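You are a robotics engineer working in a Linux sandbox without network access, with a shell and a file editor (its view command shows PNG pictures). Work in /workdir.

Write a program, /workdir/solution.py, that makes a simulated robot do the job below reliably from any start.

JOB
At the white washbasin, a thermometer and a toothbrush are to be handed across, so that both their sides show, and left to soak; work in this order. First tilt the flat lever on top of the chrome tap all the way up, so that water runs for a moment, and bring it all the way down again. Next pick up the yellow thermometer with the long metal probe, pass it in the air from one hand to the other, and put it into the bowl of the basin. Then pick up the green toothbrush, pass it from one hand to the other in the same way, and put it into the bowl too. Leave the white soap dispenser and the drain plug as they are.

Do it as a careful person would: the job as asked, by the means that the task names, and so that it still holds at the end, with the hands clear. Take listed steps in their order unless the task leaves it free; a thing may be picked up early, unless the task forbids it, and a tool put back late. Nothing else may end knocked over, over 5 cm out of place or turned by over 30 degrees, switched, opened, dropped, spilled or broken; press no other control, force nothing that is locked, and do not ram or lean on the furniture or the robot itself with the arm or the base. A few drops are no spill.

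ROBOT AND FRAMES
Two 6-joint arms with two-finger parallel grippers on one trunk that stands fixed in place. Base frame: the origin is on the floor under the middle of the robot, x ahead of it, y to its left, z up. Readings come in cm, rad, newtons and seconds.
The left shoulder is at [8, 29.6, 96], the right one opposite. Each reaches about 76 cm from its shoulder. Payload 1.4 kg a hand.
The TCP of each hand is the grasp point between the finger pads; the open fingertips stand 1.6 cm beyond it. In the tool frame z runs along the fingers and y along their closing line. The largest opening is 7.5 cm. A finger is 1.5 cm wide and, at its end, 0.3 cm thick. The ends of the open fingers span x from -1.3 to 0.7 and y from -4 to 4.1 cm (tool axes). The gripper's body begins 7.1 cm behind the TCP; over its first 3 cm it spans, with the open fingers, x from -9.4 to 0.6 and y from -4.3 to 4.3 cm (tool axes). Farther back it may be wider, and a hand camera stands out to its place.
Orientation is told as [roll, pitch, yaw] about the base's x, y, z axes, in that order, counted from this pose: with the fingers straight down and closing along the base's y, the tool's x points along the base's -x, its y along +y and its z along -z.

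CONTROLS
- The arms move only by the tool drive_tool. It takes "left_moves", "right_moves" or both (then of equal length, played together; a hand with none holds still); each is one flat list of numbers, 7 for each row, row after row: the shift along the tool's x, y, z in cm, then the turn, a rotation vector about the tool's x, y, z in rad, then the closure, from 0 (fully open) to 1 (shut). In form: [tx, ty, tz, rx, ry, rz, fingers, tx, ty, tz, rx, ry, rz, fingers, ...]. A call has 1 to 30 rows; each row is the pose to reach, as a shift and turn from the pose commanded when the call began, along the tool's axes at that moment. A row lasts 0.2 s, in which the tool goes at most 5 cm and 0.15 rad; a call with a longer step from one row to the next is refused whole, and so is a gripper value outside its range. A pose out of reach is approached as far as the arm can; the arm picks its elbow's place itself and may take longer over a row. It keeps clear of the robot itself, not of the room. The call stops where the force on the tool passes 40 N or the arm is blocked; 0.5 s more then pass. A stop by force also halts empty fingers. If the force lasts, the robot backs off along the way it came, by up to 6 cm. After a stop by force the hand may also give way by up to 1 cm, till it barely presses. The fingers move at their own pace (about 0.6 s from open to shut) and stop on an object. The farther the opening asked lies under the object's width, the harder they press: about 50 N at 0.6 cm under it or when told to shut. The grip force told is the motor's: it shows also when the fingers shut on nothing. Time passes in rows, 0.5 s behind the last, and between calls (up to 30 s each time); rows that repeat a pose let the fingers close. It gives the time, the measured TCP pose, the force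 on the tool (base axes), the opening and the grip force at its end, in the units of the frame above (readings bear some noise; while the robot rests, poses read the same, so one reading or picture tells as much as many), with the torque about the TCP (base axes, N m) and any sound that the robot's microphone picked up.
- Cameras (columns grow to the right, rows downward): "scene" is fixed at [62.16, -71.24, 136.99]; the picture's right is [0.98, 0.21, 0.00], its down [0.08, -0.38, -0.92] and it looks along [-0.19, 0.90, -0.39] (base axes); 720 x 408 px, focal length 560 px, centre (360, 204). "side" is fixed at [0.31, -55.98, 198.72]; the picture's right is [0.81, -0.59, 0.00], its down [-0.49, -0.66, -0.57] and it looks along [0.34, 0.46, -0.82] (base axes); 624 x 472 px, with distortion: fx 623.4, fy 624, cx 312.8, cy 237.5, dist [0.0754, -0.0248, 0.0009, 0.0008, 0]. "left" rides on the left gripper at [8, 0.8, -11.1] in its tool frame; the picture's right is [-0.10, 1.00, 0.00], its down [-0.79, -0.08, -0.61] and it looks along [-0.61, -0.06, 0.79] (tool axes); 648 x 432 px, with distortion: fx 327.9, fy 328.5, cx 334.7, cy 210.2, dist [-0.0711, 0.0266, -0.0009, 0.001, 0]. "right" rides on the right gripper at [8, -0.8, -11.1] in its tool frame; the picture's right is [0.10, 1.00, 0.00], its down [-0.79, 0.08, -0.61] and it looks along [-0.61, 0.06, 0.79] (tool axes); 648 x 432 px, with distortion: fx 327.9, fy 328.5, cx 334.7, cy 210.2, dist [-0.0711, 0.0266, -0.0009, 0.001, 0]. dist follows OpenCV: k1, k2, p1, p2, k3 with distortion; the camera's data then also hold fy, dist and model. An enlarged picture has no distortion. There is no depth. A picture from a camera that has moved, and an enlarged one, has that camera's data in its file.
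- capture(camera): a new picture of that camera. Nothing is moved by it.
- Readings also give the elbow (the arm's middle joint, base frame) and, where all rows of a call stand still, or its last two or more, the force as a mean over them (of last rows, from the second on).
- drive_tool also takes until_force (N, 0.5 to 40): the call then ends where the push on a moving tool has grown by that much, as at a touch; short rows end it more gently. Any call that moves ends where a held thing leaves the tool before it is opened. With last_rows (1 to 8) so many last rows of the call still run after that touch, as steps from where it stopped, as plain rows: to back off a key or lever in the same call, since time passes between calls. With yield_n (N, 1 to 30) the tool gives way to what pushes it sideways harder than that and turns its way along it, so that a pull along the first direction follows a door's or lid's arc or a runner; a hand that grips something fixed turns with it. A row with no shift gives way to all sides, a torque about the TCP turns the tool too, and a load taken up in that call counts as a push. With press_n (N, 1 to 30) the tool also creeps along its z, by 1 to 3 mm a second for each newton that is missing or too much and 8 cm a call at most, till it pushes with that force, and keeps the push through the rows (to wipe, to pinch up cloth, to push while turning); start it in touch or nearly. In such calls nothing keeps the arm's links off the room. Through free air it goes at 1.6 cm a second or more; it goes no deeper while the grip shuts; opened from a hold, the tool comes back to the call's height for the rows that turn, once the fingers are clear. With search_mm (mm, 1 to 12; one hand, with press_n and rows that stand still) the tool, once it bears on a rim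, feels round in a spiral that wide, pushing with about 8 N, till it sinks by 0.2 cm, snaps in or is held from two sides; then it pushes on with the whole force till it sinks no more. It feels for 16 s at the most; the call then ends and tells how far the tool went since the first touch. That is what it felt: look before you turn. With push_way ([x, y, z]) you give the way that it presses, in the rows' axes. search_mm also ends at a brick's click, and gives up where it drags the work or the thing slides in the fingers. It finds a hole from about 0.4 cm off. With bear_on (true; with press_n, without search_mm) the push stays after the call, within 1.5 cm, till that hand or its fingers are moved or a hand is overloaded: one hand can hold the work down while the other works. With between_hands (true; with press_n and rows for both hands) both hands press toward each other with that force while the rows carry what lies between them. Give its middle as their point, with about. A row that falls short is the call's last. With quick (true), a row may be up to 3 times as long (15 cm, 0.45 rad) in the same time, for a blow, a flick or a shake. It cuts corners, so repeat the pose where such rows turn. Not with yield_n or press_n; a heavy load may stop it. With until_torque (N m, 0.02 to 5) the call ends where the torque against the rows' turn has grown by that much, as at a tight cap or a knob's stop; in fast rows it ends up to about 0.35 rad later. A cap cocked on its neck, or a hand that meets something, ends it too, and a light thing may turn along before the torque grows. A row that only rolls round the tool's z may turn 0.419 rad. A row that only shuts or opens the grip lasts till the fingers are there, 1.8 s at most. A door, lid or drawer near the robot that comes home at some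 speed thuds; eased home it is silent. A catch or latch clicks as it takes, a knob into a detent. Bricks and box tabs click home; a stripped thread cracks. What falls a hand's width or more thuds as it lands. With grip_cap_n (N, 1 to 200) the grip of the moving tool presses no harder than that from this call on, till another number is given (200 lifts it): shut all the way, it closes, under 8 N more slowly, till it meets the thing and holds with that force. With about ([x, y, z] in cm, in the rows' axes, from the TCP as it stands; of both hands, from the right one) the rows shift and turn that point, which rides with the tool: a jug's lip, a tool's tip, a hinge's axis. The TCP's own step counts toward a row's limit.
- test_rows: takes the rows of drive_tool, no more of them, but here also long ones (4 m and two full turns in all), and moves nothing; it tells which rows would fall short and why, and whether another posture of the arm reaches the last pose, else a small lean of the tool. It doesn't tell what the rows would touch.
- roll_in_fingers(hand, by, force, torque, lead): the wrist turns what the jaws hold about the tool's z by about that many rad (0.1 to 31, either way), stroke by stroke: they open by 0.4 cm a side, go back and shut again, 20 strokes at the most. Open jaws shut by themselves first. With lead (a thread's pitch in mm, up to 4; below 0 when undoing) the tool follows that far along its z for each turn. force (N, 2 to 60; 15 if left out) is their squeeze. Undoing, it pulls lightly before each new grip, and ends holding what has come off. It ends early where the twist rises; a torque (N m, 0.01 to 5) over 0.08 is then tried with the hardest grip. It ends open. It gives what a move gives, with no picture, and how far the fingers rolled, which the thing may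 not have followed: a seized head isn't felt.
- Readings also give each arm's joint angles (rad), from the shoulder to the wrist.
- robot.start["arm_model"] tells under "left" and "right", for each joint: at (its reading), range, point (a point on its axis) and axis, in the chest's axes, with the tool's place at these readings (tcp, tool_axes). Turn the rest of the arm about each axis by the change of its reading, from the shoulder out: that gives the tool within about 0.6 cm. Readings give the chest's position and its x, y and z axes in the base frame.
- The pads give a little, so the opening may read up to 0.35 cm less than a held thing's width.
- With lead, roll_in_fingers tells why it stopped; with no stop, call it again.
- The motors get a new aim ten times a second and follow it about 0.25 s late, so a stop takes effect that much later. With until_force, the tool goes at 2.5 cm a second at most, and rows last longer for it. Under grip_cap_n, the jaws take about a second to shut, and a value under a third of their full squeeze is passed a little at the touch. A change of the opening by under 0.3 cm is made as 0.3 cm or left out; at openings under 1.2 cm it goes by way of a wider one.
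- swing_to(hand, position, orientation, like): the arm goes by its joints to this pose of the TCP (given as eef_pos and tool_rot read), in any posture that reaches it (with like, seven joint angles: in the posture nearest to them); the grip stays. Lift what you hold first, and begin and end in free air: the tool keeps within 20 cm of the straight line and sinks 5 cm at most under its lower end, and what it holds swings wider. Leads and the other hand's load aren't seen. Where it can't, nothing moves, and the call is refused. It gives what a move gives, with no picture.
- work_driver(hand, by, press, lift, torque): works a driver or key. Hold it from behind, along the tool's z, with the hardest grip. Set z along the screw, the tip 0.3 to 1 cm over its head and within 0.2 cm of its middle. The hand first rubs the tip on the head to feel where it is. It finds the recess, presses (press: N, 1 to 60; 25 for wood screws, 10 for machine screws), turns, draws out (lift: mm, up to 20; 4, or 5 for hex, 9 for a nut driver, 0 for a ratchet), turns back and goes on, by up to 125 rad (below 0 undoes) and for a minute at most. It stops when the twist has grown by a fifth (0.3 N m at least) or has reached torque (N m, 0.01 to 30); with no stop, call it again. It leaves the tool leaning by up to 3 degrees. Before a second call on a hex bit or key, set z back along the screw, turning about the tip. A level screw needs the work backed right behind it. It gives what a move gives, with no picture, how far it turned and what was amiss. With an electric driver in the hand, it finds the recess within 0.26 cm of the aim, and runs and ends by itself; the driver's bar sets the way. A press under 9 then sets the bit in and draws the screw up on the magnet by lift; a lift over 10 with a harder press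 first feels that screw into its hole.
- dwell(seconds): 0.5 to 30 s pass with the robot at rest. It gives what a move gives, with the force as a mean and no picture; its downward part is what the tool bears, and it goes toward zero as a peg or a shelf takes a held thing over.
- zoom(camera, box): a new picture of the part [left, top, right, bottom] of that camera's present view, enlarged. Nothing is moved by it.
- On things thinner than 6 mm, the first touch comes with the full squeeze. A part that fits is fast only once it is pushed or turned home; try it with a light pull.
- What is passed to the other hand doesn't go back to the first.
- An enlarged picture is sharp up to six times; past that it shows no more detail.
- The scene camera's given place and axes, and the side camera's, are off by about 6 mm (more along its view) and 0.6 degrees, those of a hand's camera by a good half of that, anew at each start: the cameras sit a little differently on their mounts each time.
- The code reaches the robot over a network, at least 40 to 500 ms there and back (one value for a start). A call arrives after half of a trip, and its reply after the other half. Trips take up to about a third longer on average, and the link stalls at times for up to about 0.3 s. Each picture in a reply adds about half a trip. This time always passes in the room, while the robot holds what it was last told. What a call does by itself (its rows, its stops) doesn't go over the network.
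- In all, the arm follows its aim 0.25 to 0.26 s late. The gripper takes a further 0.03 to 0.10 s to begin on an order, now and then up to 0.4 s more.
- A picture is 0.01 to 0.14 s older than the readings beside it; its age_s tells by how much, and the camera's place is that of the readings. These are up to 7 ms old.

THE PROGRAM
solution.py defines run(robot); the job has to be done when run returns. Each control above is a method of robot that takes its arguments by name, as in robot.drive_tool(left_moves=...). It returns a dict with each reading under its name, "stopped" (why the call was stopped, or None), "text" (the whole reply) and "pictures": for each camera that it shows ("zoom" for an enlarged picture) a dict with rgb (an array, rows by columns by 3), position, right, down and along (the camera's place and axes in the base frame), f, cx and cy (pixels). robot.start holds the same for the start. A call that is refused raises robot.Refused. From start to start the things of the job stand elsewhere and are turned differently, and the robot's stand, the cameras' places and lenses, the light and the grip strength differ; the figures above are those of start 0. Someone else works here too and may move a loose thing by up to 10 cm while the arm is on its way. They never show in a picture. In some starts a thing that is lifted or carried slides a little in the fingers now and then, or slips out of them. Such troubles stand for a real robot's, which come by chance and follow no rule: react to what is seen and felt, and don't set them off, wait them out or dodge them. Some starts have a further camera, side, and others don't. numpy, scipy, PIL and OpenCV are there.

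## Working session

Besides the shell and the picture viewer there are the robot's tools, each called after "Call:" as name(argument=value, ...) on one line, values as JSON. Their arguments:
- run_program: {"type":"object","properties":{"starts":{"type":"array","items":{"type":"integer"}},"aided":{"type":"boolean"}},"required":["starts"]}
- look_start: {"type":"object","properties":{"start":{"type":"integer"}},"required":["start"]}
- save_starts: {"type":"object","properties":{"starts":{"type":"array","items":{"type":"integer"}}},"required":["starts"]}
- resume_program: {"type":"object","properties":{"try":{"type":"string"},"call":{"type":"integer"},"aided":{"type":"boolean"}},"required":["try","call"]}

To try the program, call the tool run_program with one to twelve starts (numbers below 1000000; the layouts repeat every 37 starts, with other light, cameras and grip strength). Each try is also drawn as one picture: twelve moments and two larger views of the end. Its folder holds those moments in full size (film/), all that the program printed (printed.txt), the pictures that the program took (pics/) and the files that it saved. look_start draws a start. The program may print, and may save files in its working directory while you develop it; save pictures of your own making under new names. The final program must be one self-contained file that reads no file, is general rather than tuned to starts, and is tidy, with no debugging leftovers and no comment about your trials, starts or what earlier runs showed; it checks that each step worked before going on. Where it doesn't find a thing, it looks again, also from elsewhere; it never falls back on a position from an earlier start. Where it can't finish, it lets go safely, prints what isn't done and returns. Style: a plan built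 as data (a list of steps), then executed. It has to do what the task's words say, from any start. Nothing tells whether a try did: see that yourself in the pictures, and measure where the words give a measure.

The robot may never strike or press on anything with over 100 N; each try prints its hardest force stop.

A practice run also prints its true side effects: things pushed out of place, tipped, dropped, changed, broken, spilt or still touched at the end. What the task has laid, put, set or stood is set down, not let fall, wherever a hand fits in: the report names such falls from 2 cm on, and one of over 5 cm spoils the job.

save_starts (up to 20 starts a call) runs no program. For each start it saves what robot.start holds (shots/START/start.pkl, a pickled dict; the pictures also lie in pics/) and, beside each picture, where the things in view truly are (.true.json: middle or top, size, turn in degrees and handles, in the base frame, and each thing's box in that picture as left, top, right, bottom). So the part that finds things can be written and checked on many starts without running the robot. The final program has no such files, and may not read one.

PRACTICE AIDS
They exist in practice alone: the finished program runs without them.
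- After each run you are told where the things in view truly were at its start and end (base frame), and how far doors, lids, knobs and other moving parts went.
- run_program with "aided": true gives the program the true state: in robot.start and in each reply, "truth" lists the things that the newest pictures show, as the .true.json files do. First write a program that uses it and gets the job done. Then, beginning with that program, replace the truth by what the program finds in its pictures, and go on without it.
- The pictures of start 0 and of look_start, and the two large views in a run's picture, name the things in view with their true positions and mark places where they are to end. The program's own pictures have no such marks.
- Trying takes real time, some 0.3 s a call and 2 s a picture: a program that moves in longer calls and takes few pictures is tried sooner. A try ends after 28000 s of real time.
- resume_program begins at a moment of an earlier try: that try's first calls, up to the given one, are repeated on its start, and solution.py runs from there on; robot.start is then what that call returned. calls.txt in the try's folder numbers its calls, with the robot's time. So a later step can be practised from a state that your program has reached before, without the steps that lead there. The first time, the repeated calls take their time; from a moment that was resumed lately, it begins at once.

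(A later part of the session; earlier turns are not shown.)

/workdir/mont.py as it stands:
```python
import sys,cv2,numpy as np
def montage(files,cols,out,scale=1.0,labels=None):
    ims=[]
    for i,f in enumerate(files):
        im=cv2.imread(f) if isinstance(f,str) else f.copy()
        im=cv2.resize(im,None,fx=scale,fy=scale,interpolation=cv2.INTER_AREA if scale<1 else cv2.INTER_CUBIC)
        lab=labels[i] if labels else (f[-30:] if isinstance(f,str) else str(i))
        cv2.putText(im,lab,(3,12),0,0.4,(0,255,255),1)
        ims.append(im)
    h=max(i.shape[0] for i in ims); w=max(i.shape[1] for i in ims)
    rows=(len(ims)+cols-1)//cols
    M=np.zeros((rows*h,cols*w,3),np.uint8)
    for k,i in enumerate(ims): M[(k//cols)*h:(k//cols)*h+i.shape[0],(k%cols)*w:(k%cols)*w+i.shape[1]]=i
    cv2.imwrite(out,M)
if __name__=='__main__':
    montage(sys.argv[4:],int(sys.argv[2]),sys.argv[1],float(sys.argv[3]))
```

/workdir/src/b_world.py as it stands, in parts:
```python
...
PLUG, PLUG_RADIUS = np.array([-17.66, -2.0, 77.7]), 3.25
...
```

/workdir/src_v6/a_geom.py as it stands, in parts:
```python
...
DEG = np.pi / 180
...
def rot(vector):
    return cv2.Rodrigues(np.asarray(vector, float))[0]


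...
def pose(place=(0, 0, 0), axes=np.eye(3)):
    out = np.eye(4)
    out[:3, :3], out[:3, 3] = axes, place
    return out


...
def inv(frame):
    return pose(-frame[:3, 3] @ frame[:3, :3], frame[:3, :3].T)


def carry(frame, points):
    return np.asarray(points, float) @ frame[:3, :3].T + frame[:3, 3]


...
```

```bash
cd /workdir && cat src/j_pass.py src/k_run.py
```

```text
# ---------------------------------------------------------------- passing across

OPPOSITE = pose(axes=rot(np.pi * X))


def seat(thing):
    """A frame of the held thing, in the tool's: along the handle to the camera, and with its z towards the hand."""
    along = thing.grip[:3, 0] * np.sign(thing.grip[0, 0])
    return pose(thing.grip[:3, 3], axes_from(np.cross(Y, along), along))


def second_grasp(thing, lean):
    """Where the other hand takes the held thing, from the opposite side: its tool's pose in the holder's tool frame."""
    def cost(tool):
        outward = np.linalg.norm(tool[:3, 3] - thing.grip[:3, 3]) / thing.half[0]
        return lack(finger_gap(np.eye(4), tool), 2.2) + 0.05 * outward ** 2

    offsets = np.linspace(-1, 1, 21) * (thing.half[0] - 1.7)
    return min((seat(thing) @ OPPOSITE @ grasp(offset, 0.3, lean) for offset in offsets), key=cost)


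def reach_cost(taker, tool, least):
    return arm_cost(taker, [backed(tool, by) for by in (-2.5, 0, 8)], taker.cell.lying(), least)


def plan_pass(cell, thing):
    """The giver's tool pose over the bowl, or None. Both cameras are on the robot's side."""
    giver, taker, lying = thing.holder, cell.other(thing.holder), cell.lying()
    grasps, options = {lean: second_grasp(thing, lean) for lean in (18, 28)}, []
    held = np.r_[gripper_balls(6.0, giver.side), thing.balls(thing.grip)]
    places = itertools.product((-20, -23), (3, 7, 11), (92.5, 95))
    for (x, y, z), heading, pitch in itertools.product(places, (115, 126, 137, 150), (0, 12, 24)):
        frame = pose([x, y, z], rot(heading * DEG * Z) @ rot(-pitch * DEG * Y) @ axes_from(-giver.side * Y, X))
        tool = frame @ inv(seat(thing))
        from_plug = carry_balls(tool, thing.balls(thing.grip))[:, :2] - PLUG[:2]
        over_plug = lack(np.linalg.norm(from_plug, axis=1).min(), PLUG_RADIUS + 3)
        cost = 0.05 * (z - 92.5) + (pitch / 60) ** 2 + 0.4 * over_plug + 0.02 * abs(y - 5) + missed_before(thing, tool)
        for lean, second in grasps.items():
            both = carry_balls(tool, np.r_[held, carry_balls(second, gripper_balls(FULL_OPENING, taker.side))])
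            options.append((cost + 3 * lack(cell.room(both, lying), 3.5) + 0.1 * (lean < 20), tool, tool @ second))
    best = cheapest(options, lambda tool, second: arm_cost(giver, [tool], lying, 2.5) + reach_cost(taker, second, 3.0))
    return None if best is None else best[0]


def reach_across(giver, taker):
    """Bring the taker's open fingers round the held thing. Gives the thing's pose as the taker sees it, or None."""
    thing, views = giver.load, []
    frame = giver.tool() @ thing.grip
    options = [(((lean - 26) / 25) ** 2, second_grasp(thing, lean)) for lean in (12, 18, 23, 28, 33)]
    best = cheapest(options, lambda second: reach_cost(taker, giver.tool() @ second, 1.8))
    if best is None:
        return None
    for distance in (7.0, 3.5, 0.0):
        giver.feel_load()
        goal = backed(frame @ inv(thing.grip) @ best[0], distance)
        if not (taker.settle(goal, within=0.25, step=1.0) if views else taker.travel(goal, FULL_OPENING - 1.5)):
            return None
        views.append(taker.look(at_basin=not views))
        fit = thing.fit(giver.tool() @ thing.grip, Thing.OFFERED, views)
        frame = frame if fit is None else fit[0]
    return frame


def pass_across(cell, name):
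    thing = cell.things[name]
    if thing.holder in (None, thing.taker):
        return
    giver, taker = thing.holder, cell.other(thing.holder)
    for _ in range(4):
        offer = plan_pass(cell, thing)
        if offer is None or not giver.travel(offer, step=2.0):
            stand_by(taker)
            check_grip(giver)
            continue
        check_grip(giver)
        frame = reach_across(giver, taker)
        if frame is not None and pinch(taker, thing):
            taker.hold(giver.release(), frame)
            thing.taker = taker
            giver.set_opening(taker.width + 2.5)
            giver.slide(backed(giver.tool(), 7), step=1.0, push=NO_PUSH)
            taker.set_opening(0, push=NO_PUSH)
            return
        thing.missed.append(offer)
        if apart(taker.tool(), giver.tool())[0] < 12:
            taker.slide(backed(taker.tool(), 6), push=NO_PUSH)
    raise Setback(f"the {name} couldn't be passed across")


# ---------------------------------------------------------------- laying in the bowl

def touching_down(hand, tool):
    """The tool's pose, raised or lowered till the held thing or the opened fingers are just over the basin."""
    thing = hand.load
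    fingers = gripper_balls(round(hand.width + 1.2, 1), hand.side)
    return landed(tool, np.r_[fingers, thing.balls(thing.grip), carry_balls(thing.grip, thing.spared)])


def lowered(hand, rest, tilt):
    """The tool's pose when the held thing, so tilted, is as near to a resting pose as it can come, and its fall."""
    sign = np.sign(hand.load.grip[0, 0])
    tool = pose(rest[:3, 3], axes_from(rest[:3, 2], sign * rest[:3, 0]) @ rot(tilt * DEG * Y)) @ inv(seat(hand.load))
    down = touching_down(hand, tool)
    return down, down[2, 3] - tool[2, 3]


def plan_lay(cell, hand, tilt):
    """Where in the bowl the held thing is best laid, or None."""
    thing, lying, others, options = hand.load, cell.lying(), cell.obstacles(hand), []
    for x, y, heading in itertools.product(np.arange(-28, -11, 1.5), np.arange(-12, 15, 2), np.arange(0, 360, 15)):
        way = rot(heading * DEG * Z) @ X
        rest = thing.resting(np.array([x, y, 0]) - thing.tail[0] / 2 * way, way)
        balls = thing.balls(rest)
        gaps = (room_distance(balls[:, :3]) - balls[:, 3]).min(), ball_gaps(balls, lying).min()
        height = balls[:, 2].max() - (DECK - BOWL_DEPTH)
        if min(gaps) > 0.8 and height < 4.5:
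            tool, fall = lowered(hand, rest, tilt)
            hollow = rest[2, 3] - surface_height(rest[:3, 3]) - thing.half[2]
            off_middle = np.linalg.norm([x, y] - BOWL_MIDDLE)
            cost = 2 * lack(gaps, 2.5) + (height / 4) ** 2 + 0.3 * fall + 0.5 * hollow + (off_middle / 12) ** 2
            cost += 3 * crowding(hand, tool, round(hand.width + 1.5, 1), lying) + missed_before(thing, tool)
            options.append((cost, rest, tool))
    best = cheapest(options, lambda _, tool: arm_cost(hand, [tool, shifted(tool, 5 * Z)], others))
    return None if best is None else best[0]


def let_go(hand, rest):
    """Open the fingers, and take the hand away from the thing, which is to come to this pose."""
    hand.release().pose = rest
    hand.set_opening(hand.width + 1.5)
    hand.slide(shifted(backed(hand.tool(), 5), 2 * Z), step=1.0, push=NO_PUSH)


def bring_down(hand, rest, tilt):
    """Carry the held thing over its place, see that this is free, and lower it there. Tells whether it got there."""
    if not hand.travel(shifted(lowered(hand, rest, tilt)[0], 4 * Z), step=2.0):
        return False
    survey(hand, check_grip(hand))
    if ball_gaps(hand.load.balls(rest), hand.cell.lying()).min() < 0.2:
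        return False
    tool = lowered(hand, rest, tilt)[0]
    if hand.settle(shifted(tool, 2 * Z), within=0.3):
        hand.slide(tool, step=0.4)
    if hand.tool()[2, 3] < tool[2, 3] + 1.0:
        return True
    hand.slide(shifted(tool, 5 * Z), push=NO_PUSH)
    return False


def lay_in_bowl(cell, name):
    thing = cell.things[name]
    hand = thing.holder
    if hand is None:
        return
    stand_by(cell.other(hand))
    for tilt in (0, 0, 12, -12, 24, 0):
        check_grip(hand)
        rest = plan_lay(cell, hand, tilt)
        if rest is not None and bring_down(hand, rest, tilt):
            let_go(hand, rest)
            if thing not in survey(hand):
                thing.pose = None
                look_for(cell, thing)
            break
        if rest is not None:
            thing.missed.append(lowered(hand, rest, tilt)[0])
    if not in_bowl(thing):
        raise Setback(f"the {name} didn't come to lie in the bowl")


def set_down(cell, name):
    """Lower a thing that is still held straight onto the basin, and let it go."""
    hand = cell.things[name].holder
    if hand is not None:
        hand.slide(touching_down(hand, hand.tool()), step=0.5)
        let_go(hand, None)


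# ---------------------------------------------------------------- the job

def look_over(cell):
    """Let the left hand find its bearings, and both hands see the things."""
    for hand, lookout in ((cell.right, 0), (cell.left, 0), (cell.left, 1)):
        if hand.travel(LOOKOUTS[hand.name][lookout], FULL_OPENING):
            survey(hand)


def stand_back(cell):
    if not all([stand_by(cell.left), stand_by(cell.right)]):
        raise Setback("the hands didn't come clear")


Step = collections.namedtuple("Step", "part action arguments", defaults=[()])
TRIES = 5  # for each part of the job; after a setback that part is begun again

PLAN = [
    Step("finding the basin", find_basin),
    Step("running the tap", fork_lever),
    Step("running the tap", swing_lever, ["up"]),
    Step("running the tap", let_run, [1.0]),
    Step("running the tap", swing_lever, ["down"]),
    Step("running the tap", leave_lever),
    Step("looking for the things", look_over),
    *(Step(f"handing the {name} across into the bowl", action, [name])
      for name in ("thermometer", "toothbrush") for action in (pick_up, pass_across, lay_in_bowl)),
    Step("taking the hands away", stand_back),
]


def troubles(robot):
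    """What a step may fail by: its own checks, a refused call, or a picture that can't be worked out."""
    return Setback, robot.Refused, ValueError, cv2.error


def make_safe(cell):
    """Leave the tap shut, what is held laid down and the hands clear, as far as each of these can be done."""
    at_lever = apart(cell.right.tool(), fork_pose(cell.lever))[0] < 3
    actions = [(swing_lever, "down"), (leave_lever,)] * bool(at_lever)
    actions += [(action, name) for name in cell.things for action in (lay_in_bowl, set_down)]
    for action, *arguments in actions + [(stand_back,)] * cell.bearings.found:
        with contextlib.suppress(*troubles(cell.robot)):
            action(cell, *arguments)


def run(robot):
    cell, parts, setbacks, index = Cell(robot), [step.part for step in PLAN], collections.Counter(), 0
    while index < len(PLAN):
        step = PLAN[index]
        try:
            step.action(cell, *step.arguments)
            index += 1
        except troubles(robot) as trouble:
            make_safe(cell)
            setbacks[step.part] += 1
            index = parts.index(step.part)
            if setbacks[step.part] == TRIES:
                print(f"Not done: {', '.join(dict.fromkeys(parts[index:]))} ({trouble}).")
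                return
```

```bash
cd /workdir && cat src/f_hand.py src/b_world.py
```

```text
# ---------------------------------------------------------------- the two hands

EMPTY = 0.35  # under this opening the shut fingers hold nothing
NO_PUSH = np.zeros(3)


class Setback(Exception):
    """A step didn't work, or a thing has slipped out of the fingers."""


def connect(start, end, free, stray):
    """A way of free straight legs between two sets of joint readings, by trees that grow from both, or None."""
    if free(start, end):
        return [start, end]
    trees, chance = ([[start]], [[end]]), np.random.default_rng(0)
    for turn in range(600):
        own, far = trees[turn % 2], trees[1 - turn % 2]
        aim = start + chance.uniform(-0.1, 1.1) * (end - start) + chance.normal(0, [0.15, 0.2, 0.2, 0.4, 0.4, 0.5])
        branch = min(own, key=lambda way: np.linalg.norm(way[-1] - aim))
        if chance.random() < 0.5:
            aim = stray(branch[-1], chance.normal(0, 4, 3))
        else:
            aim = branch[-1] + (aim - branch[-1]) * min(1, chance.uniform(0.1, 0.6) / np.linalg.norm(aim - branch[-1]))
        if aim is not None and free(branch[-1], aim):
            own.append(branch + [aim])
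            other = min(far, key=lambda way: np.linalg.norm(way[-1] - aim))
            if free(aim, other[-1]):
                way = own[-1] + other[::-1]
                return way[::-1] if turn % 2 else way
    return None


def straighten(way, free):
    """The way with its corners cut, as far as that is free."""
    for _ in range(2 * (len(way) > 2)):
        points = [q for a, b in zip(way, way[1:]) for q in np.linspace(a, b, 3, endpoint=False)] + way[-1:]
        way, at = way[:1], 0
        while at < len(points) - 1:
            at = next((far for far in range(len(points) - 1, at + 1, -1) if free(points[at], points[far])), at + 1)
            way.append(points[at])
    return way


class Bearings:
    """A Kalman filter for where the basin stands and how far each arm's readings are off.

    Its state: the basin's x, y and turn; then for each hand six joint offsets, a twist of the tool and a shift of
    the camera.
    """
    BASIN_SPREAD = [7, 7, 9 * DEG]
    HAND_SPREAD = np.r_[np.array([0.5, 1.3, 1.3, 2.1, 1.3, 2.0]) * DEG, [0.25] * 3, [1.2 * DEG] * 3, [0.27] * 3]

    def __init__(self):
        self.state = np.r_[BASIN_AHEAD, np.zeros(30)]
        self.spread = np.diag(np.r_[self.BASIN_SPREAD, self.HAND_SPREAD, self.HAND_SPREAD] ** 2)
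        self.found = False

    @staticmethod
    def basin(state):
        return pose([*state[:2], 0], rot(state[2] * Z))

    def learn(self, misses, gate=np.inf):
        """Take in a measurement, given as its misses (in standard deviations) for a state, unless too unlikely."""
        state = self.state
        for _ in range(3):
            miss, slope = slopes(lambda nudge: misses(state + nudge), len(state))
            miss = miss + slope @ (self.state - state)
            scatter = slope @ self.spread @ slope.T + np.eye(len(miss))
            gain = np.linalg.solve(scatter, slope @ self.spread).T
            state = self.state - gain @ miss
        if miss @ np.linalg.solve(scatter, miss) > gate:
            return False
        self.state, self.spread = state, self.spread - gain @ scatter @ gain.T
        return True

    def loosen(self, first, by):
        """Let a hand's tool twist be less sure, as after a change of posture by so many radians."""
        part = np.arange(first + 6, first + 12)
        self.spread[part, part] += by * np.repeat([0.2, 0.35 * DEG], 3) ** 2


class Hand:
    """One arm with its gripper and camera. Poses are the true ones, in the basin's frame."""
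    FRICTION = np.array([3.5, 10.5, 6.5, 7.5, 5.0, 4.5]) / 1000  # rad by which each joint trails its command
    STIFFNESS = np.array([8000, 8000, 8000, 1000, 1000, 1000])  # N cm for each rad
    APEX = np.array([[0.55, -0.22, 1.52], [0.55, 0.22, 1.52]])

    def __init__(self, cell, name):
        start = cell.robot.start
        self.cell, self.name, self.bearings = cell, name, cell.bearings
        self.side, self.first = (1, 3) if name == "left" else (-1, 18)
        self.chain = Chain(start["arm_model"][name], pose(start["chest position"], np.transpose(start["chest axes"])))
        self.read(start)
        self.aim, self.q_seen, self.lead, self.opening, self.load = self.q, self.q, np.zeros(6), FULL_OPENING, None
        self.mount = inv(self.chain.forward(self.q)) @ View(start["pictures"][name]).camera
        tcp = self.chain.forward(self.q)[:3, 3]
        self.bearings.learn(lambda state: ((Bearings.basin(state) @ self.tool(state=state))[:3, 3] - tcp) / 0.8)

    def read(self, reply):
        self.q = np.array(reply[self.name + "_joint angles"])[Chain.USED]
        self.width = reply[self.name + "_grip_width"]

    def errors(self, state=None):
        """The basin's pose, the joint offsets, the tool's twist and the camera's mount."""
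        state = self.bearings.state if state is None else state
        own = state[self.first:self.first + 15]
        return self.bearings.basin(state), own[:6], twist(own[6:12]), shifted(self.mount, own[12:])

    def tool(self, q=None, state=None):
        basin, offsets, bend, _ = self.errors(state)
        return inv(basin) @ self.chain.forward((self.q if q is None else q) + offsets) @ bend

    def camera(self, state=None):
        return self.tool(state=state) @ self.errors(state)[3]

    def awkwardness(self, q):
        """A cost that grows as the joints near their limits."""
        return lack(self.chain.leeway(q), 0.35)

    def solve(self, goal):
        basin, offsets, bend, _ = self.errors()
        return self.chain.inverse(basin @ goal @ inv(bend), offsets)

    def balls(self, q=None, opening=None):
        """The arm, the gripper and what it holds."""
        q = self.q if q is None else q
        hand = gripper_balls(round(self.width if opening is None else opening, 1), self.side)
        hand = hand if self.load is None else np.r_[hand, self.load.balls(self.load.grip)]
        return np.r_[carry_balls(self.tool(q), hand), self.links(q)]

    def links(self, q):
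        basin, offsets, _, _ = self.errors()
        return carry_balls(inv(basin), self.chain.balls(q + offsets))

    # ------------------------------------------------------------ moving

    def strain(self, q, force):
        """How far the joints' commands must lie beyond these readings for the tool to push with a force."""
        return (self.errors()[0][:3, :3] @ force) @ self.chain.jacobian(q)[1][:3] / self.STIFFNESS

    def drive(self, path, opening=None, push=None, rest=1):
        """Run through joint readings, a row for each. Tells whether the robot ran them all.

        With a push (N), or several in turn, the tool presses that hard on what it meets. Without one, the command
        stays as far beyond the readings as it is.
        """
        self.opening = self.opening if opening is None else opening
        closure = float(np.clip(1 - self.opening / FULL_OPENING, 0, 1))
        extra, last, aims = self.aim - self.q - self.lead, self.q, [self.aim]
        for force in [None] if push is None else np.atleast_2d(push):
            for index in itertools.count():
                q = path[min(index, len(path) - 1)]
                self.lead = np.clip(self.lead + 3 * (q - last), -self.FRICTION, self.FRICTION)
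                lacking = np.zeros(6) if force is None else self.strain(q, force) - extra
                size = apart(self.chain.forward(q), self.chain.forward(q + lacking))
                share = 1 / max(1, size[0] / 1.0, size[1] / 0.025)
                extra, last = extra + share * lacking, q
                aims += self.rows(aims[-1], q + self.lead + extra, 4.7, 0.14)
                if index >= len(path) - 1 and share == 1:
                    break
            aims, path = aims + aims[-1:] * rest, path[-1:]
        for first in range(1, len(aims), 30):
            origin, part = inv(self.chain.forward(self.aim)), aims[first:first + 30]
            rows = [float(number) for aim in part for number in (*untwist(origin @ self.chain.forward(aim)), closure)]
            reply = self.cell.call("drive_tool", **{self.name + "_moves": rows})
            stopped = reply["stopped"] or "out of reach" in reply["text"]
            self.aim, self.lead = (self.q, np.zeros(6)) if stopped else (part[-1], self.lead)
            self.feel_load()
            if stopped:
                return False
        return True

    def feel_load(self):
        if self.load is not None and self.width < EMPTY:
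            raise Setback(f"the {self.release().name} slipped out of the fingers")

    def hold(self, thing, frame):
        """Note that the fingers hold the thing, which has this pose."""
        grip = inv(self.tool()) @ frame
        along = unit(grip[:3, 0] * [1, 0, 1])
        self.load, thing.holder, thing.pose = thing, self, None
        thing.grip = pose(grip[:3, 3] * [1, 0, 1], axes_from(np.cross(along, np.sign(grip[1, 1]) * Y), along))

    def release(self):
        thing, self.load = self.load, None
        thing.holder = None
        return thing

    def rows(self, start, end, step, turn=0.1):
        """Joint readings on a straight line between two, so close that each makes a row."""
        for count in itertools.count(max(1, int(np.abs(end - start).max() / (1.2 * turn)))):
            path = np.linspace(start, end, count + 1)
            poses = [self.chain.forward(q) for q in path]
            if (np.array([apart(a, b) for a, b in zip(poses, poses[1:])]).max(0) < [step, turn]).all():
                return list(path[1:])

    def slide(self, goal, step=1.5, **options):
        """Go straight to a pose close by, or as far as the arm can. Tells whether it went all the way."""
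        start, path, q = self.tool(), [self.q], None
        distance, angle = apart(start, goal)
        for share in np.linspace(0, 1, 2 + int(max(distance / step, angle / 0.09)))[1:]:
            q = self.solve(between(start, goal, share))
            if q is not None:
                path += self.rows(path[-1], q, 3.0)
        return len(path) > 1 and self.drive(path[1:], **options) and q is not None

    def settle(self, goal, within=0.2, tries=3, **options):
        """Slide to a pose, and again while the joints' friction leaves the tool off it. Tells whether it got there.

        If it stays far off, something is in the way, and the tool stops pushing.
        """
        for _ in range(tries):
            if not self.slide(goal, **options):
                return False
            distance, angle = apart(self.tool(), goal)
            if distance > 1.5:
                self.drive([self.q], push=NO_PUSH)
                return False
            if distance < within and angle < 0.1 * within:
                break
        return True

    def set_opening(self, opening, **options):
        return self.drive([self.q], opening, rest=3, **options)

    def route(self, end, margin):
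        """Joint readings to pass through on a free way to the end, or None. A held thing stays low over the basin."""
        others = self.cell.obstacles(self)
        ends = [(self.tool(q)[:3, 3], self.cell.gaps(self.balls(q), others)) for q in (self.q, end)]
        beyond = max(0, *(box_distance(at, *CARRY_ZONE) + 0.5 for at, _ in ends))

        def clear(q):
            place = self.tool(q)[:3, 3]
            needed = np.min([gaps - 0.35 + 0.15 * max(0, np.linalg.norm(place - at) - 7) for at, gaps in ends], axis=0)
            astray = self.load is not None and box_distance(place, *CARRY_ZONE) > beyond
            return not astray and (self.cell.gaps(self.balls(q), others) > np.minimum(margin, needed)).all()

        def free(start, stop):
            points = np.linspace(stop, start, 1 + int(np.abs(stop - start).max() / 0.025), endpoint=False)
            return self.chain.leeway(stop).min() > 0.05 and all(map(clear, points))

        way = connect(self.q, end, free, lambda q, by: self.solve(shifted(self.tool(q), by)))
        return None if way is None else straighten(way, free)

    def travel(self, goal, opening=None, margin=2.0, step=3.0):
        """Go to a pose, clear of the room and the other arm, and slowly near them. Tells whether the hand got there.

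        The fingers close on the way, but they open only at its end.
        """
        end, opening = self.solve(goal), self.opening if opening is None else opening
        way = None if end is None else self.route(end, margin) or self.route(end, 1.2) or self.route(end, 0.6)
        if way is None:
            return False
        others, path = self.cell.obstacles(self), [self.q]
        for corner in way[1:]:
            for q in self.rows(path[-1], corner, step):
                path += self.rows(path[-1], q, np.clip(self.cell.room(self.balls(q), others).min(), 1.0, 1.1 * step))
            path[-1:] = [corner + share * (path[-2] - corner) for share in (0.4, 0.1, 0)]
        arrived = self.drive(path[1:], min(opening, self.opening), push=NO_PUSH)
        return arrived and (opening == self.opening or self.set_opening(opening))

    # ------------------------------------------------------------ looking

    def look(self, at_basin=True):
        """Take a picture, and learn from it where the camera sits on the hand and where the hand is."""
        view = View(self.cell.call("capture", camera=self.name)["pictures"][self.name])
        if self.load is None:
            self.find_fingers(view)
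        view.hide_hulls(gripper_hulls(self.width), self.errors()[3], 7)
        if at_basin:
            self.find_landmarks(view)
        view.camera = self.camera()
        view.hide_hulls([PLUG_CAP], view.camera, 6)
        return view

    def find_landmarks(self, view):
        self.bearings.loosen(self.first, 0.2 + np.linalg.norm(self.q - self.q_seen))
        self.q_seen, guess = self.q, self.camera()
        state = self.bearings.state
        _, slope = slopes(lambda nudge: untwist(inv(guess) @ self.camera(state + nudge)), len(state))
        _, _, pairs, merit = match_landmarks(view, guess, slope @ self.bearings.spread @ slope.T)
        with_rings = any(isinstance(mark, Rings) for mark, _, _ in pairs)
        if (merit > (8 if with_rings else 25)) if self.bearings.found else (len(pairs) >= 4 and merit > 25):
            self.bearings.learn(lambda state: pair_misses(view, self.camera(state), pairs))
            self.bearings.found = True

    def find_fingers(self, view):
        apexes = self.APEX + np.outer([-1, 1], Y) * self.width / 2
        mount = self.errors()[3]
        inner = [view.pixels(apex - np.outer([3, 3.5, 4], Z), mount) for apex in apexes]
        tips = fingertips(view, view.pixels(apexes, mount), inner)
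        if tips is not None:
            self.bearings.learn(lambda state: (view.pixels(apexes, self.errors(state)[3]) - tips).ravel() / 1.5, 14)


class Cell:
    """The robot at the basin, and what it knows of the things there."""

    def __init__(self, robot):
        self.robot, self.bearings, self.things, self.lever = robot, Bearings(), the_things(), 0.0
        self.left, self.right = Hand(self, "left"), Hand(self, "right")

    def call(self, control, **arguments):
        reply = getattr(self.robot, control)(**arguments)
        if "left_joint angles" in reply:
            self.left.read(reply)
            self.right.read(reply)
        return reply

    def other(self, hand):
        return self.right if hand is self.left else self.left

    def lying(self, but=None):
        """The balls of the things that are known to lie somewhere, and one on the floor so that there always is one."""
        return np.concatenate([np.zeros((1, 4)), *(thing.balls(thing.pose) for thing in self.things.values()
                                                   if thing is not but and thing.pose is not None)])

    def obstacles(self, hand, but=None):
        return np.r_[self.other(hand).balls(), self.lying(but), PLUG_GUARD]

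    @staticmethod
    def gaps(balls, others):
        """How far each ball keeps from the room, from the basin and from the other balls."""
        middles, radii = balls[:, :3], balls[:, 3]
        return np.array([room_distance(middles) - radii, basin_distance(middles) - radii, ball_gaps(balls, others)])

    @staticmethod
    def room(balls, others):
        return Cell.gaps(balls, others).min(1)
# ---------------------------------------------------------------- the washbasin's shape, in its own frame

BASIN_AHEAD = [68.0, 1.0, 45 * DEG]  # where the robot first looks for the tap: its x, y and turn in the base frame
DECK = 85.7
WALL = 5.83
RIM_LOW, RIM_HIGH = np.array([-38.5, -30.1]), np.array([WALL, 29.4])
BOWL_MIDDLE, BOWL_HALF, BOWL_DEPTH = np.array([-19.8, -0.3]), np.array([14.6, 24.0]), 10.3
BOWL_PROFILE = np.array([  # bowl_radius, height
    [0, 75.4], [0.3, 75.65], [0.45, 75.9], [0.58, 76.35], [0.68, 77.15], [0.79, 78.1], [0.926, 82.3], [1, DECK]])
PLUG, PLUG_RADIUS = np.array([-17.66, -2.0, 77.7]), 3.25
PLUG_CAP = np.array([PLUG + rot(k * np.pi / 8 * Z) @ edge for k in range(16)
                     for edge in (PLUG_RADIUS * X - 0.3 * Z, 2 * X + 0.7 * Z)])
PLUG_GUARD = np.c_[PLUG_CAP, np.full(len(PLUG_CAP), 1.3)]  # a light touch moves the plug, so it gets a wider berth
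LEVER_PIVOT, LEVER_TIP, LEVER_TRAVEL = np.array([1.3, 0.0, 100.0]), np.array([-8.3, 0.0, 101.0]), 28 * DEG
TAP_BODY, TAP_FOOT = (0, 0, 2.35, 101.6), (0, 0, 2.8, DECK + 0.7)
TAP_MIRROR = np.array([rot(k * np.pi / 8 * Z) @ [TAP_BODY[2], 0, z] for k in range(16) for z in (TAP_FOOT[3], 93)])
SPOUT = ([-14.0, -2.3, 94.6], [0, 2.3, 97.6])
LEVER = ([-8.4, -1.3, 100.6], [0, 1.3, 101.4])
CABINET = ([-4.8, -32, 122.7], [20, 31.2, 220])
FLUSH_PLATE = ([3.8, 45, 94], [20, 72, 113])
TOWEL = ([-45, -80, 0], [20, -31, 115])
DISPENSER_ZONE = ([-5, -30, 80], [20, -13, 105.5])
CARRY_ZONE = ([-30, -18, 70], [6, 26, 98])


def bowl_radius(points):
    """0 in the middle of the bowl, 1 on its edge."""
    return ((np.abs(points[..., :2] - BOWL_MIDDLE) / BOWL_HALF) ** 4).sum(-1) ** 0.25


def surface_height(points):
    return np.interp(bowl_radius(points), *BOWL_PROFILE.T)


def basin_distance(points):
    height = surface_height(points)
    slope = np.hypot(surface_height(points + 0.3 * X) - height, surface_height(points + 0.3 * Y) - height) / 0.3
    above = (points[..., 2] - height) / np.hypot(1, slope)
    return np.maximum(above, box_distance(points, [*RIM_LOW, 0], [*RIM_HIGH, DECK]))


def room_distance(points):
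    """Distance to all that is fixed, but for the basin itself."""
    boxes = SPOUT, LEVER, CABINET, FLUSH_PLATE, TOWEL, DISPENSER_ZONE
    posts = TAP_BODY, TAP_FOOT, (*PLUG[:2], PLUG_RADIUS, PLUG[2] + 0.7)
    return np.min([WALL - points[..., 0], *(post_distance(points, *post) for post in posts),
                   *(box_distance(points, *box) for box in boxes)], axis=0)
```

```bash
cd /workdir && cat t61.py x6.py devtail.py build.sh ev.sh; cat src/h_tap.py
```

```text
"""t61 RUNS: flat and on-edge fits of the lying thermometer, from scratch"""
from dev import *
import sys
for run in sys.argv[1:]:
    out=[]; seen=set()
    for v in devviews(run):
        d=v.d; T=d['truth']; t=T.get('bath thermometer')
        if not t or d['things']['thermometer'][1] is not None or 'basin tap collar' not in T or t['centre'][2]>80: continue
        key=tuple(np.round(d['tool'][:3,3]/2))
        if key in seen or len(seen)>6: continue
        seen.add(key)
        B=inv(pose([*T['basin tap collar']['centre'][:2],0],rot(T['washbasin']['yaw']*DEG*Z))); a=B[:3,:3]@rot(t['yaw']*DEG*Z)@X; mid=carry(B,t['centre'])-5.1*a
        v.hide_hulls([TAP_MIRROR],v.camera,3); s=f"{d['call']}{d['hand'][0]} t{t['tilt']} d{np.linalg.norm(v.camera[:3,3]-mid):.0f}"
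        for edge in (0,1):
            th=the_things()['thermometer']
            if edge: th.half=th.half[[0,2,1]]
            f=max(filter(None,th.search(v)),key=lambda e:e[1],default=None)
            s+=' | '+('--' if f is None else f"{f[1]:.2f} e{np.linalg.norm((f[0][:3,3]-mid)[:2]):.1f} r{np.arcsin(f[0][2,1])/DEG:.0f}")
        if '-- | --' not in s: out.append(s)
    print(run[5:],'\n   '+'\n   '.join(out))


# ======== development only: thermometer only, let fall once on the way to the pass, to practise the recovery
PLAN[:] = [s for s in PLAN if 'tap' not in s.part and 'toothbrush' not in s.part]
_chance = {}
@wrap(Hand, 'drive')
def _(old, self, path, opening=None, push=None, rest=1):
    path = list(path)
    if not _chance:
        g = np.random.default_rng(int(self.cell.robot.start['pictures']['left']['rgb'].astype(int).sum()))
        _chance.update(x=g.uniform(-17, -6), done=False)
    if self.load is not None and not _chance['done'] and self.load.taker is None and len(path) > 11:
        _chance['done'] = True
        n = next((i for i, q in enumerate(path) if self.tool(q)[0, 3] < _chance['x']), len(path) - 1)
        old(self, path[:n + 1], opening, push, 0); dbg('DROP at', self.tool()[:3, 3], self.cell.calls)
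        old(self, [self.q], self.width + 0.5, None, 1); old(self, [self.q], 0, None, 3)
    return old(self, path, opening, push, rest)


# ======== development only
import pickle, time, traceback
np.set_printoptions(precision=2, suppress=True, linewidth=200)
LOG = []; TRUTH = {}; VIEWS = []; OUT = open('dbg.txt', 'w'); NAMES = {'thermometer': 'bath thermometer', 'toothbrush': 'toothbrush'}
def dbg(*a): print(*a, file=OUT, flush=True)
def wrap(owner, name):
    def deco(f):
        old = owner[name] if isinstance(owner, dict) else getattr(owner, name)
        new = lambda *a, **k: f(old, *a, **k)
        new.__name__ = name
        if isinstance(owner, dict): owner[name] = new
        else: setattr(owner, name, new)
    return deco
G = globals()
@wrap(Cell, 'call')
def _(old, self, control, **arguments):
    reply = old(self, control, **arguments); G['CELL'] = self
    for t in reply.get('truth') or []: TRUTH[t['name']] = t
    self.now = reply.get('time', getattr(self, 'now', 0)); self.calls = getattr(self, 'calls', 0) + 1
    LOG.append((control, arguments, {k: v for k, v in reply.items() if k != 'pictures'}, self.bearings.state.copy(), None))
    extra = [l[:200] for l in reply['text'].split('\n') if l and not l.startswith(('left_', 'right_', 'chest', 'time:', 'truth')) and 'joints allow' not in l and 'stops so far' not in l]
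    if extra and control not in ('capture', 'zoom'): dbg('   !', self.calls, reply.get('stopped'), extra)
    return reply
@wrap(Hand, 'read')
def _(old, self, reply):
    old(self, reply); self.squeeze = reply[self.name + '_grip_force']; self.force = np.array(reply[self.name + '_contact_force'])
@wrap(G, 'match_landmarks')
def _(old, view, *a):
    r = old(view, *a); view.pairs, view.merit = r[2:]; return r
@wrap(Hand, 'look')
def _(old, self, *a, **k):
    before = self.tool(); v = old(self, *a, **k); d = untwist(inv(before) @ self.tool())
    dbg('  look', self.cell.calls, self.name, ''.join(str(LANDMARKS.index(m)) for m, _, _ in getattr(v, 'pairs', [])), round(getattr(v, 'merit', 0)), 'at', self.tool()[:3, 3], 'step', d[:3], (d[3:] / DEG).round(1))
    VIEWS.append(dict(call=self.cell.calls, hand=self.name, camera=v.camera, tool=self.tool(), width=self.width, mount=self.errors()[3], truth=dict(TRUTH), basin=self.errors()[0],
                      things={n: (t.pose, t.holder and t.holder.tool() @ t.grip) for n, t in self.cell.things.items()}))
    return v
def off(thing, frame):
    t = TRUTH.get(NAMES[thing.name])
    if not t or 'basin tap collar' not in TRUTH or 'washbasin' not in TRUTH: return ''
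    B = inv(pose([*TRUTH['basin tap collar']['centre'][:2], 0], rot(TRUTH['washbasin']['yaw'] * DEG * Z)))
    mid = carry(frame, thing.tail[0] / 2 * X); a = B[:3, :3] @ rot(t['yaw'] * DEG * Z) @ X
    return f"err {mid - carry(B, t['centre'])} yaw {np.degrees(np.arctan2(np.cross(a, frame[:3, 0])[2], a @ frame[:3, 0])):.0f} tilt {t['tilt']}"
def tell(f): return f"{f[:3, 3].round(1)} x{f[:3, 0]} z{f[:3, 2]}"
@wrap(Thing, 'spot')
def _(old, self, view):
    r = old(self, view)
    if r: dbg('    spot', self.name, self.pose[:3, 3].round(1), round(np.arctan2(self.pose[1, 0], self.pose[0, 0]) / DEG), f'v{self.tail_votes:.1f}', off(self, self.pose))
    return r
@wrap(Thing, 'fit')
def _(old, self, guess, slack, views):
    r = old(self, guess, slack, views)
    if slack is Thing.IN_HAND or slack is Thing.OFFERED:
        d = None if r is None else untwist(inv(guess) @ r[0])
        dbg('    fit', 'hand' if slack is Thing.IN_HAND else 'offer', None if r is None else f'{r[1]:.2f} {d[:3]} {(d[3:] / DEG).round()} {off(self, r[0])}')
        VIEWS[-1]['fit'] = (self.name, guess, r and r[0])
    return r
@wrap(Hand, 'travel')
def _(old, self, goal, *a, **k):
    r = old(self, goal, *a, **k)
    if not r: dbg('  travel FAILED', self.name, tell(goal), self.solve(goal) is not None)
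    return r
@wrap(Hand, 'slide')
def _(old, self, goal, *a, **k):
    r = old(self, goal, *a, **k); G.setdefault('RES', []).append(round(float(apart(self.tool(), goal)[0]), 2)); return r
@wrap(Hand, 'settle')
def _(old, self, goal, *a, **k):
    G['RES'] = []; r = old(self, goal, *a, **k); dbg('    settle', self.name, RES, r); return r
@wrap(Hand, 'set_opening')
def _(old, self, opening, **k):
    before = self.tool(); r = old(self, opening, **k); dbg('  grip', self.cell.calls, self.name, round(opening, 1), '->', self.width, self.squeeze, 'at', self.tool()[:3, 3], 'moved', self.tool()[:3, 3] - before[:3, 3], 'F', bforce(self)); return r
@wrap(G, 'lever_angle')
def _(old, hand, way):
    r = old(hand, way); dbg('  lever', round(r / DEG, 1), bforce(hand)); return r
for _n in ('plan_pick', 'plan_drag', 'plan_pass', 'plan_lay'):
    @wrap(G, _n)
    def _(old, cell, *a, _n=_n):
        t0 = time.process_time(); r = old(cell, *a)
        dbg('  ' + _n, f'{time.process_time() - t0:.1f}s', None if r is None else tell(r) if _n not in ('plan_pick', 'plan_drag') else (tell(r[0]), r[1])); return r
for _n in ('close_in', 'take_up', 'drag'):
    @wrap(G, _n)
    def _(old, hand, *a, _n=_n):
        r = old(hand, *a); dbg('  ' + _n, hand.name, r if _n == 'close_in' else hand.load is not None if _n == 'take_up' else ''); return r
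def _logged(step):
    def f(cell, *a):
        dbg('STEP', step.__name__, *a, 'call', getattr(cell, 'calls', 0), 't', getattr(cell, 'now', 0))
        try: return step(cell, *a)
        except Exception as e: dbg('  RAISED', repr(e), '' if isinstance(e, Setback) else traceback.format_exc()); raise
    return f
PLAN[:] = [s._replace(action=_logged(s.action)) for s in PLAN]; make_safe = _logged(make_safe)
def save(): pickle.dump((LOG, VIEWS), open('dev.pkl', 'wb'))
def bforce(h): return (h.force @ h.errors()[0][:3, :3]).round(1)
@wrap(G, 'run')
def _(old, robot):
    try: old(robot)
    finally: save(); dbg('END', CELL.calls, CELL.now)
#!/bin/sh
# build.sh [extra files]: the program, with development tails if given
cd /workdir; cat src/[a-y]_*.py "$@" > solution.py; python3 -m py_compile solution.py
#!/bin/sh
for d in runs/$1_*; do r=$(grep -E "!|FAIL|RAISE|False|None" $d/dbg.txt | cut -c1-150); [ -n "$r$(cat $d/printed.txt)" ] && echo "== $d" && echo "$r" && head -3 $d/printed.txt; done; date


# ---------------------------------------------------------------- looking round

def leaning(place, pitch, turn=0.0, roll=0.0):
    """A tool pose. Unturned, the camera is on the near side and the fingers are pitched from down to the wall."""
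    pitched = axes_from([np.sin(pitch * DEG), 0, -np.cos(pitch * DEG)], -X)
    return pose(place, rot(-roll * DEG * Y) @ rot(turn * DEG * Z) @ pitched)


LOOKOUTS = {  # a hand waits at its first one
    "right": [leaning([-33, 0, 106], 38), leaning([-30, 7, 102], 15, -10),
              leaning([-30, -3, 98], 20, 15), leaning([-38, 6, 106], 40, -20)],
    "left": [leaning([-9, 35, 96], 18, -90, 5), leaning([-5, 22, 96.5], 30, -90, 13),
             leaning([-19, 24, 97], 22, -90), leaning([-30, 24, 98], 20, -90)]}


def survey(hand, view=None):
    """Look, and note where the things lie, leaving out their images in the chrome. Gives those that were seen."""
    view = view or hand.look()
    view.hide_hulls([TAP_MIRROR], view.camera, 3)
    lying = [thing for thing in hand.cell.things.values() if thing.holder is None]
    return [thing for thing in lying if hand.bearings.found and thing.spot(view)]


def stand_by(hand):
    """Take an empty hand out of the way."""
    goal = LOOKOUTS[hand.name][0]
    if apart(hand.tool(), goal)[0] < 3:
        return True
    return hand.travel(goal, FULL_OPENING) or hand.travel(shifted(goal, [-4, 0, -2]), FULL_OPENING)


def find_basin(cell):
    hand = cell.right
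    hand.slide(shifted(hand.tool(), 8 * Z), step=3)
    for lookout in [LOOKOUTS["right"][i] for i in (0, 3, 1, 0)]:
        if hand.travel(lookout):
            survey(hand)
        if cell.bearings.found:
            return
    raise Setback("the basin wasn't found")


def look_for(cell, thing):
    """Look from one place after another till the thing is seen."""
    for lookouts in zip(LOOKOUTS["right"], LOOKOUTS["left"]):
        for hand, lookout in zip((cell.right, cell.left), lookouts):
            stand_by(cell.other(hand))
            if hand.travel(lookout, FULL_OPENING) and thing in survey(hand):
                return
    raise Setback(f"the {thing.name} wasn't found")


# ---------------------------------------------------------------- the tap

FORK_OPENING = 2.4
FORK_AXES = axes_from([np.cos(15 * DEG), 0, -np.sin(15 * DEG)], -Y)


def fork_pose(angle, way=0):
    """Where the fingers, one over the lever's end and one under it, push it up (1) or down (-1) to this angle."""
    return pose(LEVER_PIVOT + rot(angle * Y) @ (LEVER_TIP - LEVER_PIVOT + 0.7 * X + 0.7 * way * Z), FORK_AXES)


def lever_angle(hand, way):
    """The lever's angle, as the finger that pushes it tells."""
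    tool = hand.tool()
    side = -way * np.sign(tool[2, 1]) * hand.width / 2
    pad = carry(tool, np.outer(np.linspace(-4, FINGER_TIP, 29), Z) + side * Y) - LEVER_PIVOT
    radii = np.hypot(pad[:, 0], pad[:, 2])
    angles = np.arctan2(pad[:, 2], -pad[:, 0]) - np.arcsin((LEVER_TIP[2] - LEVER_PIVOT[2] - 0.3 * way) / radii)
    on_lever = radii <= max(np.linalg.norm(LEVER_TIP - LEVER_PIVOT), radii.min())
    return way * (way * angles[on_lever]).max()


def fork_lever(cell):
    """Put the right hand's fingers round the lever's end."""
    hand, goal = cell.right, fork_pose(cell.lever)
    for _ in range(3):
        if hand.travel(backed(goal, 7), FORK_OPENING):
            hand.look()
            if hand.settle(backed(goal, 3.5)) and hand.slide(goal) and apart(hand.tool(), goal)[0] < 0.9:
                return
            hand.slide(backed(goal, 7), push=NO_PUSH)
    raise Setback("the fingers didn't get round the lever")


def swing_lever(cell, direction):
    """Push the lever up or down, harder each time, till it stands at its stop and gives no more.

    Each stroke ends with a light touch, by which the lever's angle is read.
    """
    hand, way = cell.right, {"up": 1, "down": -1}[direction]
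    end, angle = LEVER_TRAVEL if way > 0 else 0.0, np.inf
    for stroke, force in enumerate((7, 8.5, 10, 11, 12, 13)):
        ran = hand.slide(fork_pose(end, way), step=0.6, push=np.outer([force, 1.2], way * rot(end * Y) @ Z), rest=2)
        before, angle = angle, lever_angle(hand, way)
        if way * (angle - end) > 10 * DEG:
            raise Setback("the fingers came off the lever")
        cell.lever = np.clip(angle, 0, LEVER_TRAVEL)
        if ran and abs(cell.lever - end) < (3 + stroke) * DEG and abs(angle - before) < 1.5 * DEG:
            cell.lever = end
            return
    raise Setback(f"the lever didn't go all the way {direction}")


def let_run(cell, seconds):
    cell.call("dwell", seconds=seconds)


def leave_lever(cell):
    if not cell.right.slide(backed(fork_pose(cell.lever, -1), 8), push=NO_PUSH):
        raise Setback("the hand didn't come clear of the lever")
```

```bash
cd /workdir && time python3 t61.py runs/026_start214 runs/026_start280 runs/026_start281 runs/020_start230 2>&1 | tail -40; cat dev.py | head -60
```

```text
026_start214 
   27l t96 d50 | 0.95 e0.3 r16 | 1.00 e0.3 r4
   29l t96 d21 | 0.75 e0.6 r-35 | 1.00 e0.5 r11
   31l t96 d21 | -- | 1.00 e0.3 r8
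   39l t96 d21 | -- | 1.00 e0.4 r-5
   45l t96 d50 | 0.92 e0.2 r15 | 0.99 e0.2 r5
026_start280 
   29l t92 d50 | 0.72 e2.3 r3 | 0.81 e0.3 r4
   31l t92 d19 | -- | 1.00 e0.8 r-3
   37l t92 d50 | 0.85 e0.5 r5 | 0.86 e0.4 r5
   39l t92 d21 | 0.83 e1.4 r34 | 0.97 e0.3 r1
   41l t92 d17 | 0.70 e2.1 r-22 | 1.00 e0.5 r3
026_start281 
   27r t96 d45 | 0.89 e0.2 r1 | 0.92 e0.5 r-5
   29l t96 d23 | 0.65 e3.9 r9 | 0.82 e1.8 r-2
   35l t96 d23 | 0.67 e1.7 r22 | 0.98 e0.7 r5
   39r t96 d21 | 0.74 e1.1 r-3 | 0.99 e1.3 r-1
   47r t96 d45 | 0.90 e0.3 r-1 | 0.91 e0.6 r-2
   57l t96 d22 | 0.72 e2.8 r15 | 0.94 e0.8 r7
   63l t96 d23 | -- | 1.00 e0.8 r7
020_start230 
   29r t69 d44 | 0.75 e0.5 r-19 | 0.83 e0.6 r-8
   31r t69 d22 | -- | 0.91 e0.8 r3
   34r t69 d44 | 0.76 e0.6 r-18 | 0.83 e0.4 r-2
   48r t69 d21 | 0.70 e0.9 r-10 | 0.86 e0.7 r-5
   54l t69 d22 | 0.82 e1.2 r-37 | 0.99 e1.7 r11
   60r t69 d21 | 0.95 e0.7 r-48 | 1.00 e0.2 r28
   64r t69 d21 | 0.88 e1.7 r-49 | 0.92 e0.3 r-21
import glob,pickle,os,json,time
import numpy as np
np.set_printoptions(precision=2,suppress=True,linewidth=200)
for _f in sorted(glob.glob('/workdir/src/[a-y]_*.py')): exec(compile(open(_f).read(),_f,'exec'))
import lib
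from lib import gam
from mont import montage
def picdict(png):
    p=json.load(open(png[:-4]+'.json')); p['rgb']=cv2.imread(png)[:,:,::-1].copy(); return p
def toolpose(r,h): return pose(r[h+'_eef_pos'],lib.rpy2R(r[h+'_tool_rot']))
def truebasin(s):
    F=lib.tapframe(s); return pose(F.o,F.R)
def show(view,g=.75): return gam(view.rgb[:,:,::-1].copy(),g)
def poly(im,P,col=(0,255,0),closed=False): cv2.polylines(im,[np.round(np.clip(P,-4000,4000)*8).astype(np.int32)],closed,col,1,cv2.LINE_AA,3)
def dot(im,p,col=(0,0,255),r=2): cv2.circle(im,tuple(int(x) for x in np.round(np.clip(p,-4000,4000)*8)),int(r*8),col,1,cv2.LINE_AA,3)
def devviews(run):
    LOG,V=pickle.load(open(run+'/dev.pkl','rb')); out=[]; fs=sorted(f for f in glob.glob(run+'/pics/*.png') if not os.path.basename(f).startswith('000'))
    caps=[i+1 for i,l in enumerate(LOG) if l[0] in('capture','zoom')]
    for d in V:
        f=fs[caps.index(d['call'])]; v=View(picdict(f)); v.camera=d['camera']; v.hide_hulls(gripper_hulls(d['width']),d['mount'],7); v.hide_hulls([PLUG_CAP],v.camera,6); v.d=d; v.png=f; out.append(v)
    return out
real	1m18.285s
user	1m18.362s
sys	0m0.544s
```

```bash
cd /workdir && cat > t62.py <<'E'
"""t62 RUNS: true pose of the thermometer in the basin frame over time"""
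from dev import *
import sys
for run in sys.argv[1:]:
    last=None; print(run)
    for d in pickle.load(open(run+'/dev.pkl','rb'))[1]:
        T=d['truth']; t=T.get('bath thermometer')
        if not t or 'basin tap collar' not in T or 'washbasin' not in T: continue
        B=inv(pose([*T['basin tap collar']['centre'][:2],0],rot(T['washbasin']['yaw']*DEG*Z))); a=B[:3,:3]@rot(t['yaw']*DEG*Z)@X; mid=carry(B,t['centre'])-5.1*a
        s=f"mid {mid.round(1)} way {a[:2].round(2)} tilt {t['tilt']} plug along {(PLUG-mid)[:2]@a[:2]:.1f} across {np.cross(a,PLUG-mid)[2]:.1f}"
        if s!=last: print('  ',d['call'],s)
        last=s
E
python3 t62.py runs/026_start214 runs/026_start280 runs/026_start281 runs/020_start230
```

```text
runs/026_start214
   3 mid [ 0.8 11.8 86.3] way [-0.  1.] tilt 2 plug along -13.8 across 18.4
   18 mid [-1.6 12.1 89.6] way [0.02 1.  ] tilt 12 plug along -14.4 across 15.8
   25 mid [-17.8   5.2  77.3] way [-0.6  0.8] tilt 96 plug along -5.8 across 4.2
   122 mid [-17.7   5.3  77.3] way [-0.59  0.81] tilt 96 plug along -5.9 across 4.2
runs/026_start280
   3 mid [ 0.8  8.8 86.3] way [-0.  1.] tilt 2 plug along -10.8 across 18.5
   20 mid [-0.2 10.8 88.9] way [0.02 1.  ] tilt 6 plug along -13.1 across 17.3
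   27 mid [-19.3   5.6  77.4] way [-0.48  0.87] tilt 92 plug along -7.4 across 2.2
runs/026_start281
   3 mid [ 1.  21.  86.3] way [ 0.16 -0.99] tilt 1 plug along 19.8 across -22.1
   20 mid [ 0.  21.3 89. ] way [ 0.12 -0.99] tilt 2 plug along 20.9 across -20.4
   27 mid [-14.2   1.1  77.2] way [ 0.17 -0.98] tilt 96 plug along 2.4 across -4.0
runs/020_start230
   3 mid [ 0.8 12.2 86.3] way [-0.  1.] tilt 2 plug along -14.2 across 18.5
   22 mid [ 0.8 12.2 87.1] way [-0.  1.] tilt 7 plug along -14.2 across 18.4
   29 mid [-16.7   2.3  77.3] way [-0.87  0.5 ] tilt 69 plug along -1.4 across 4.2
```

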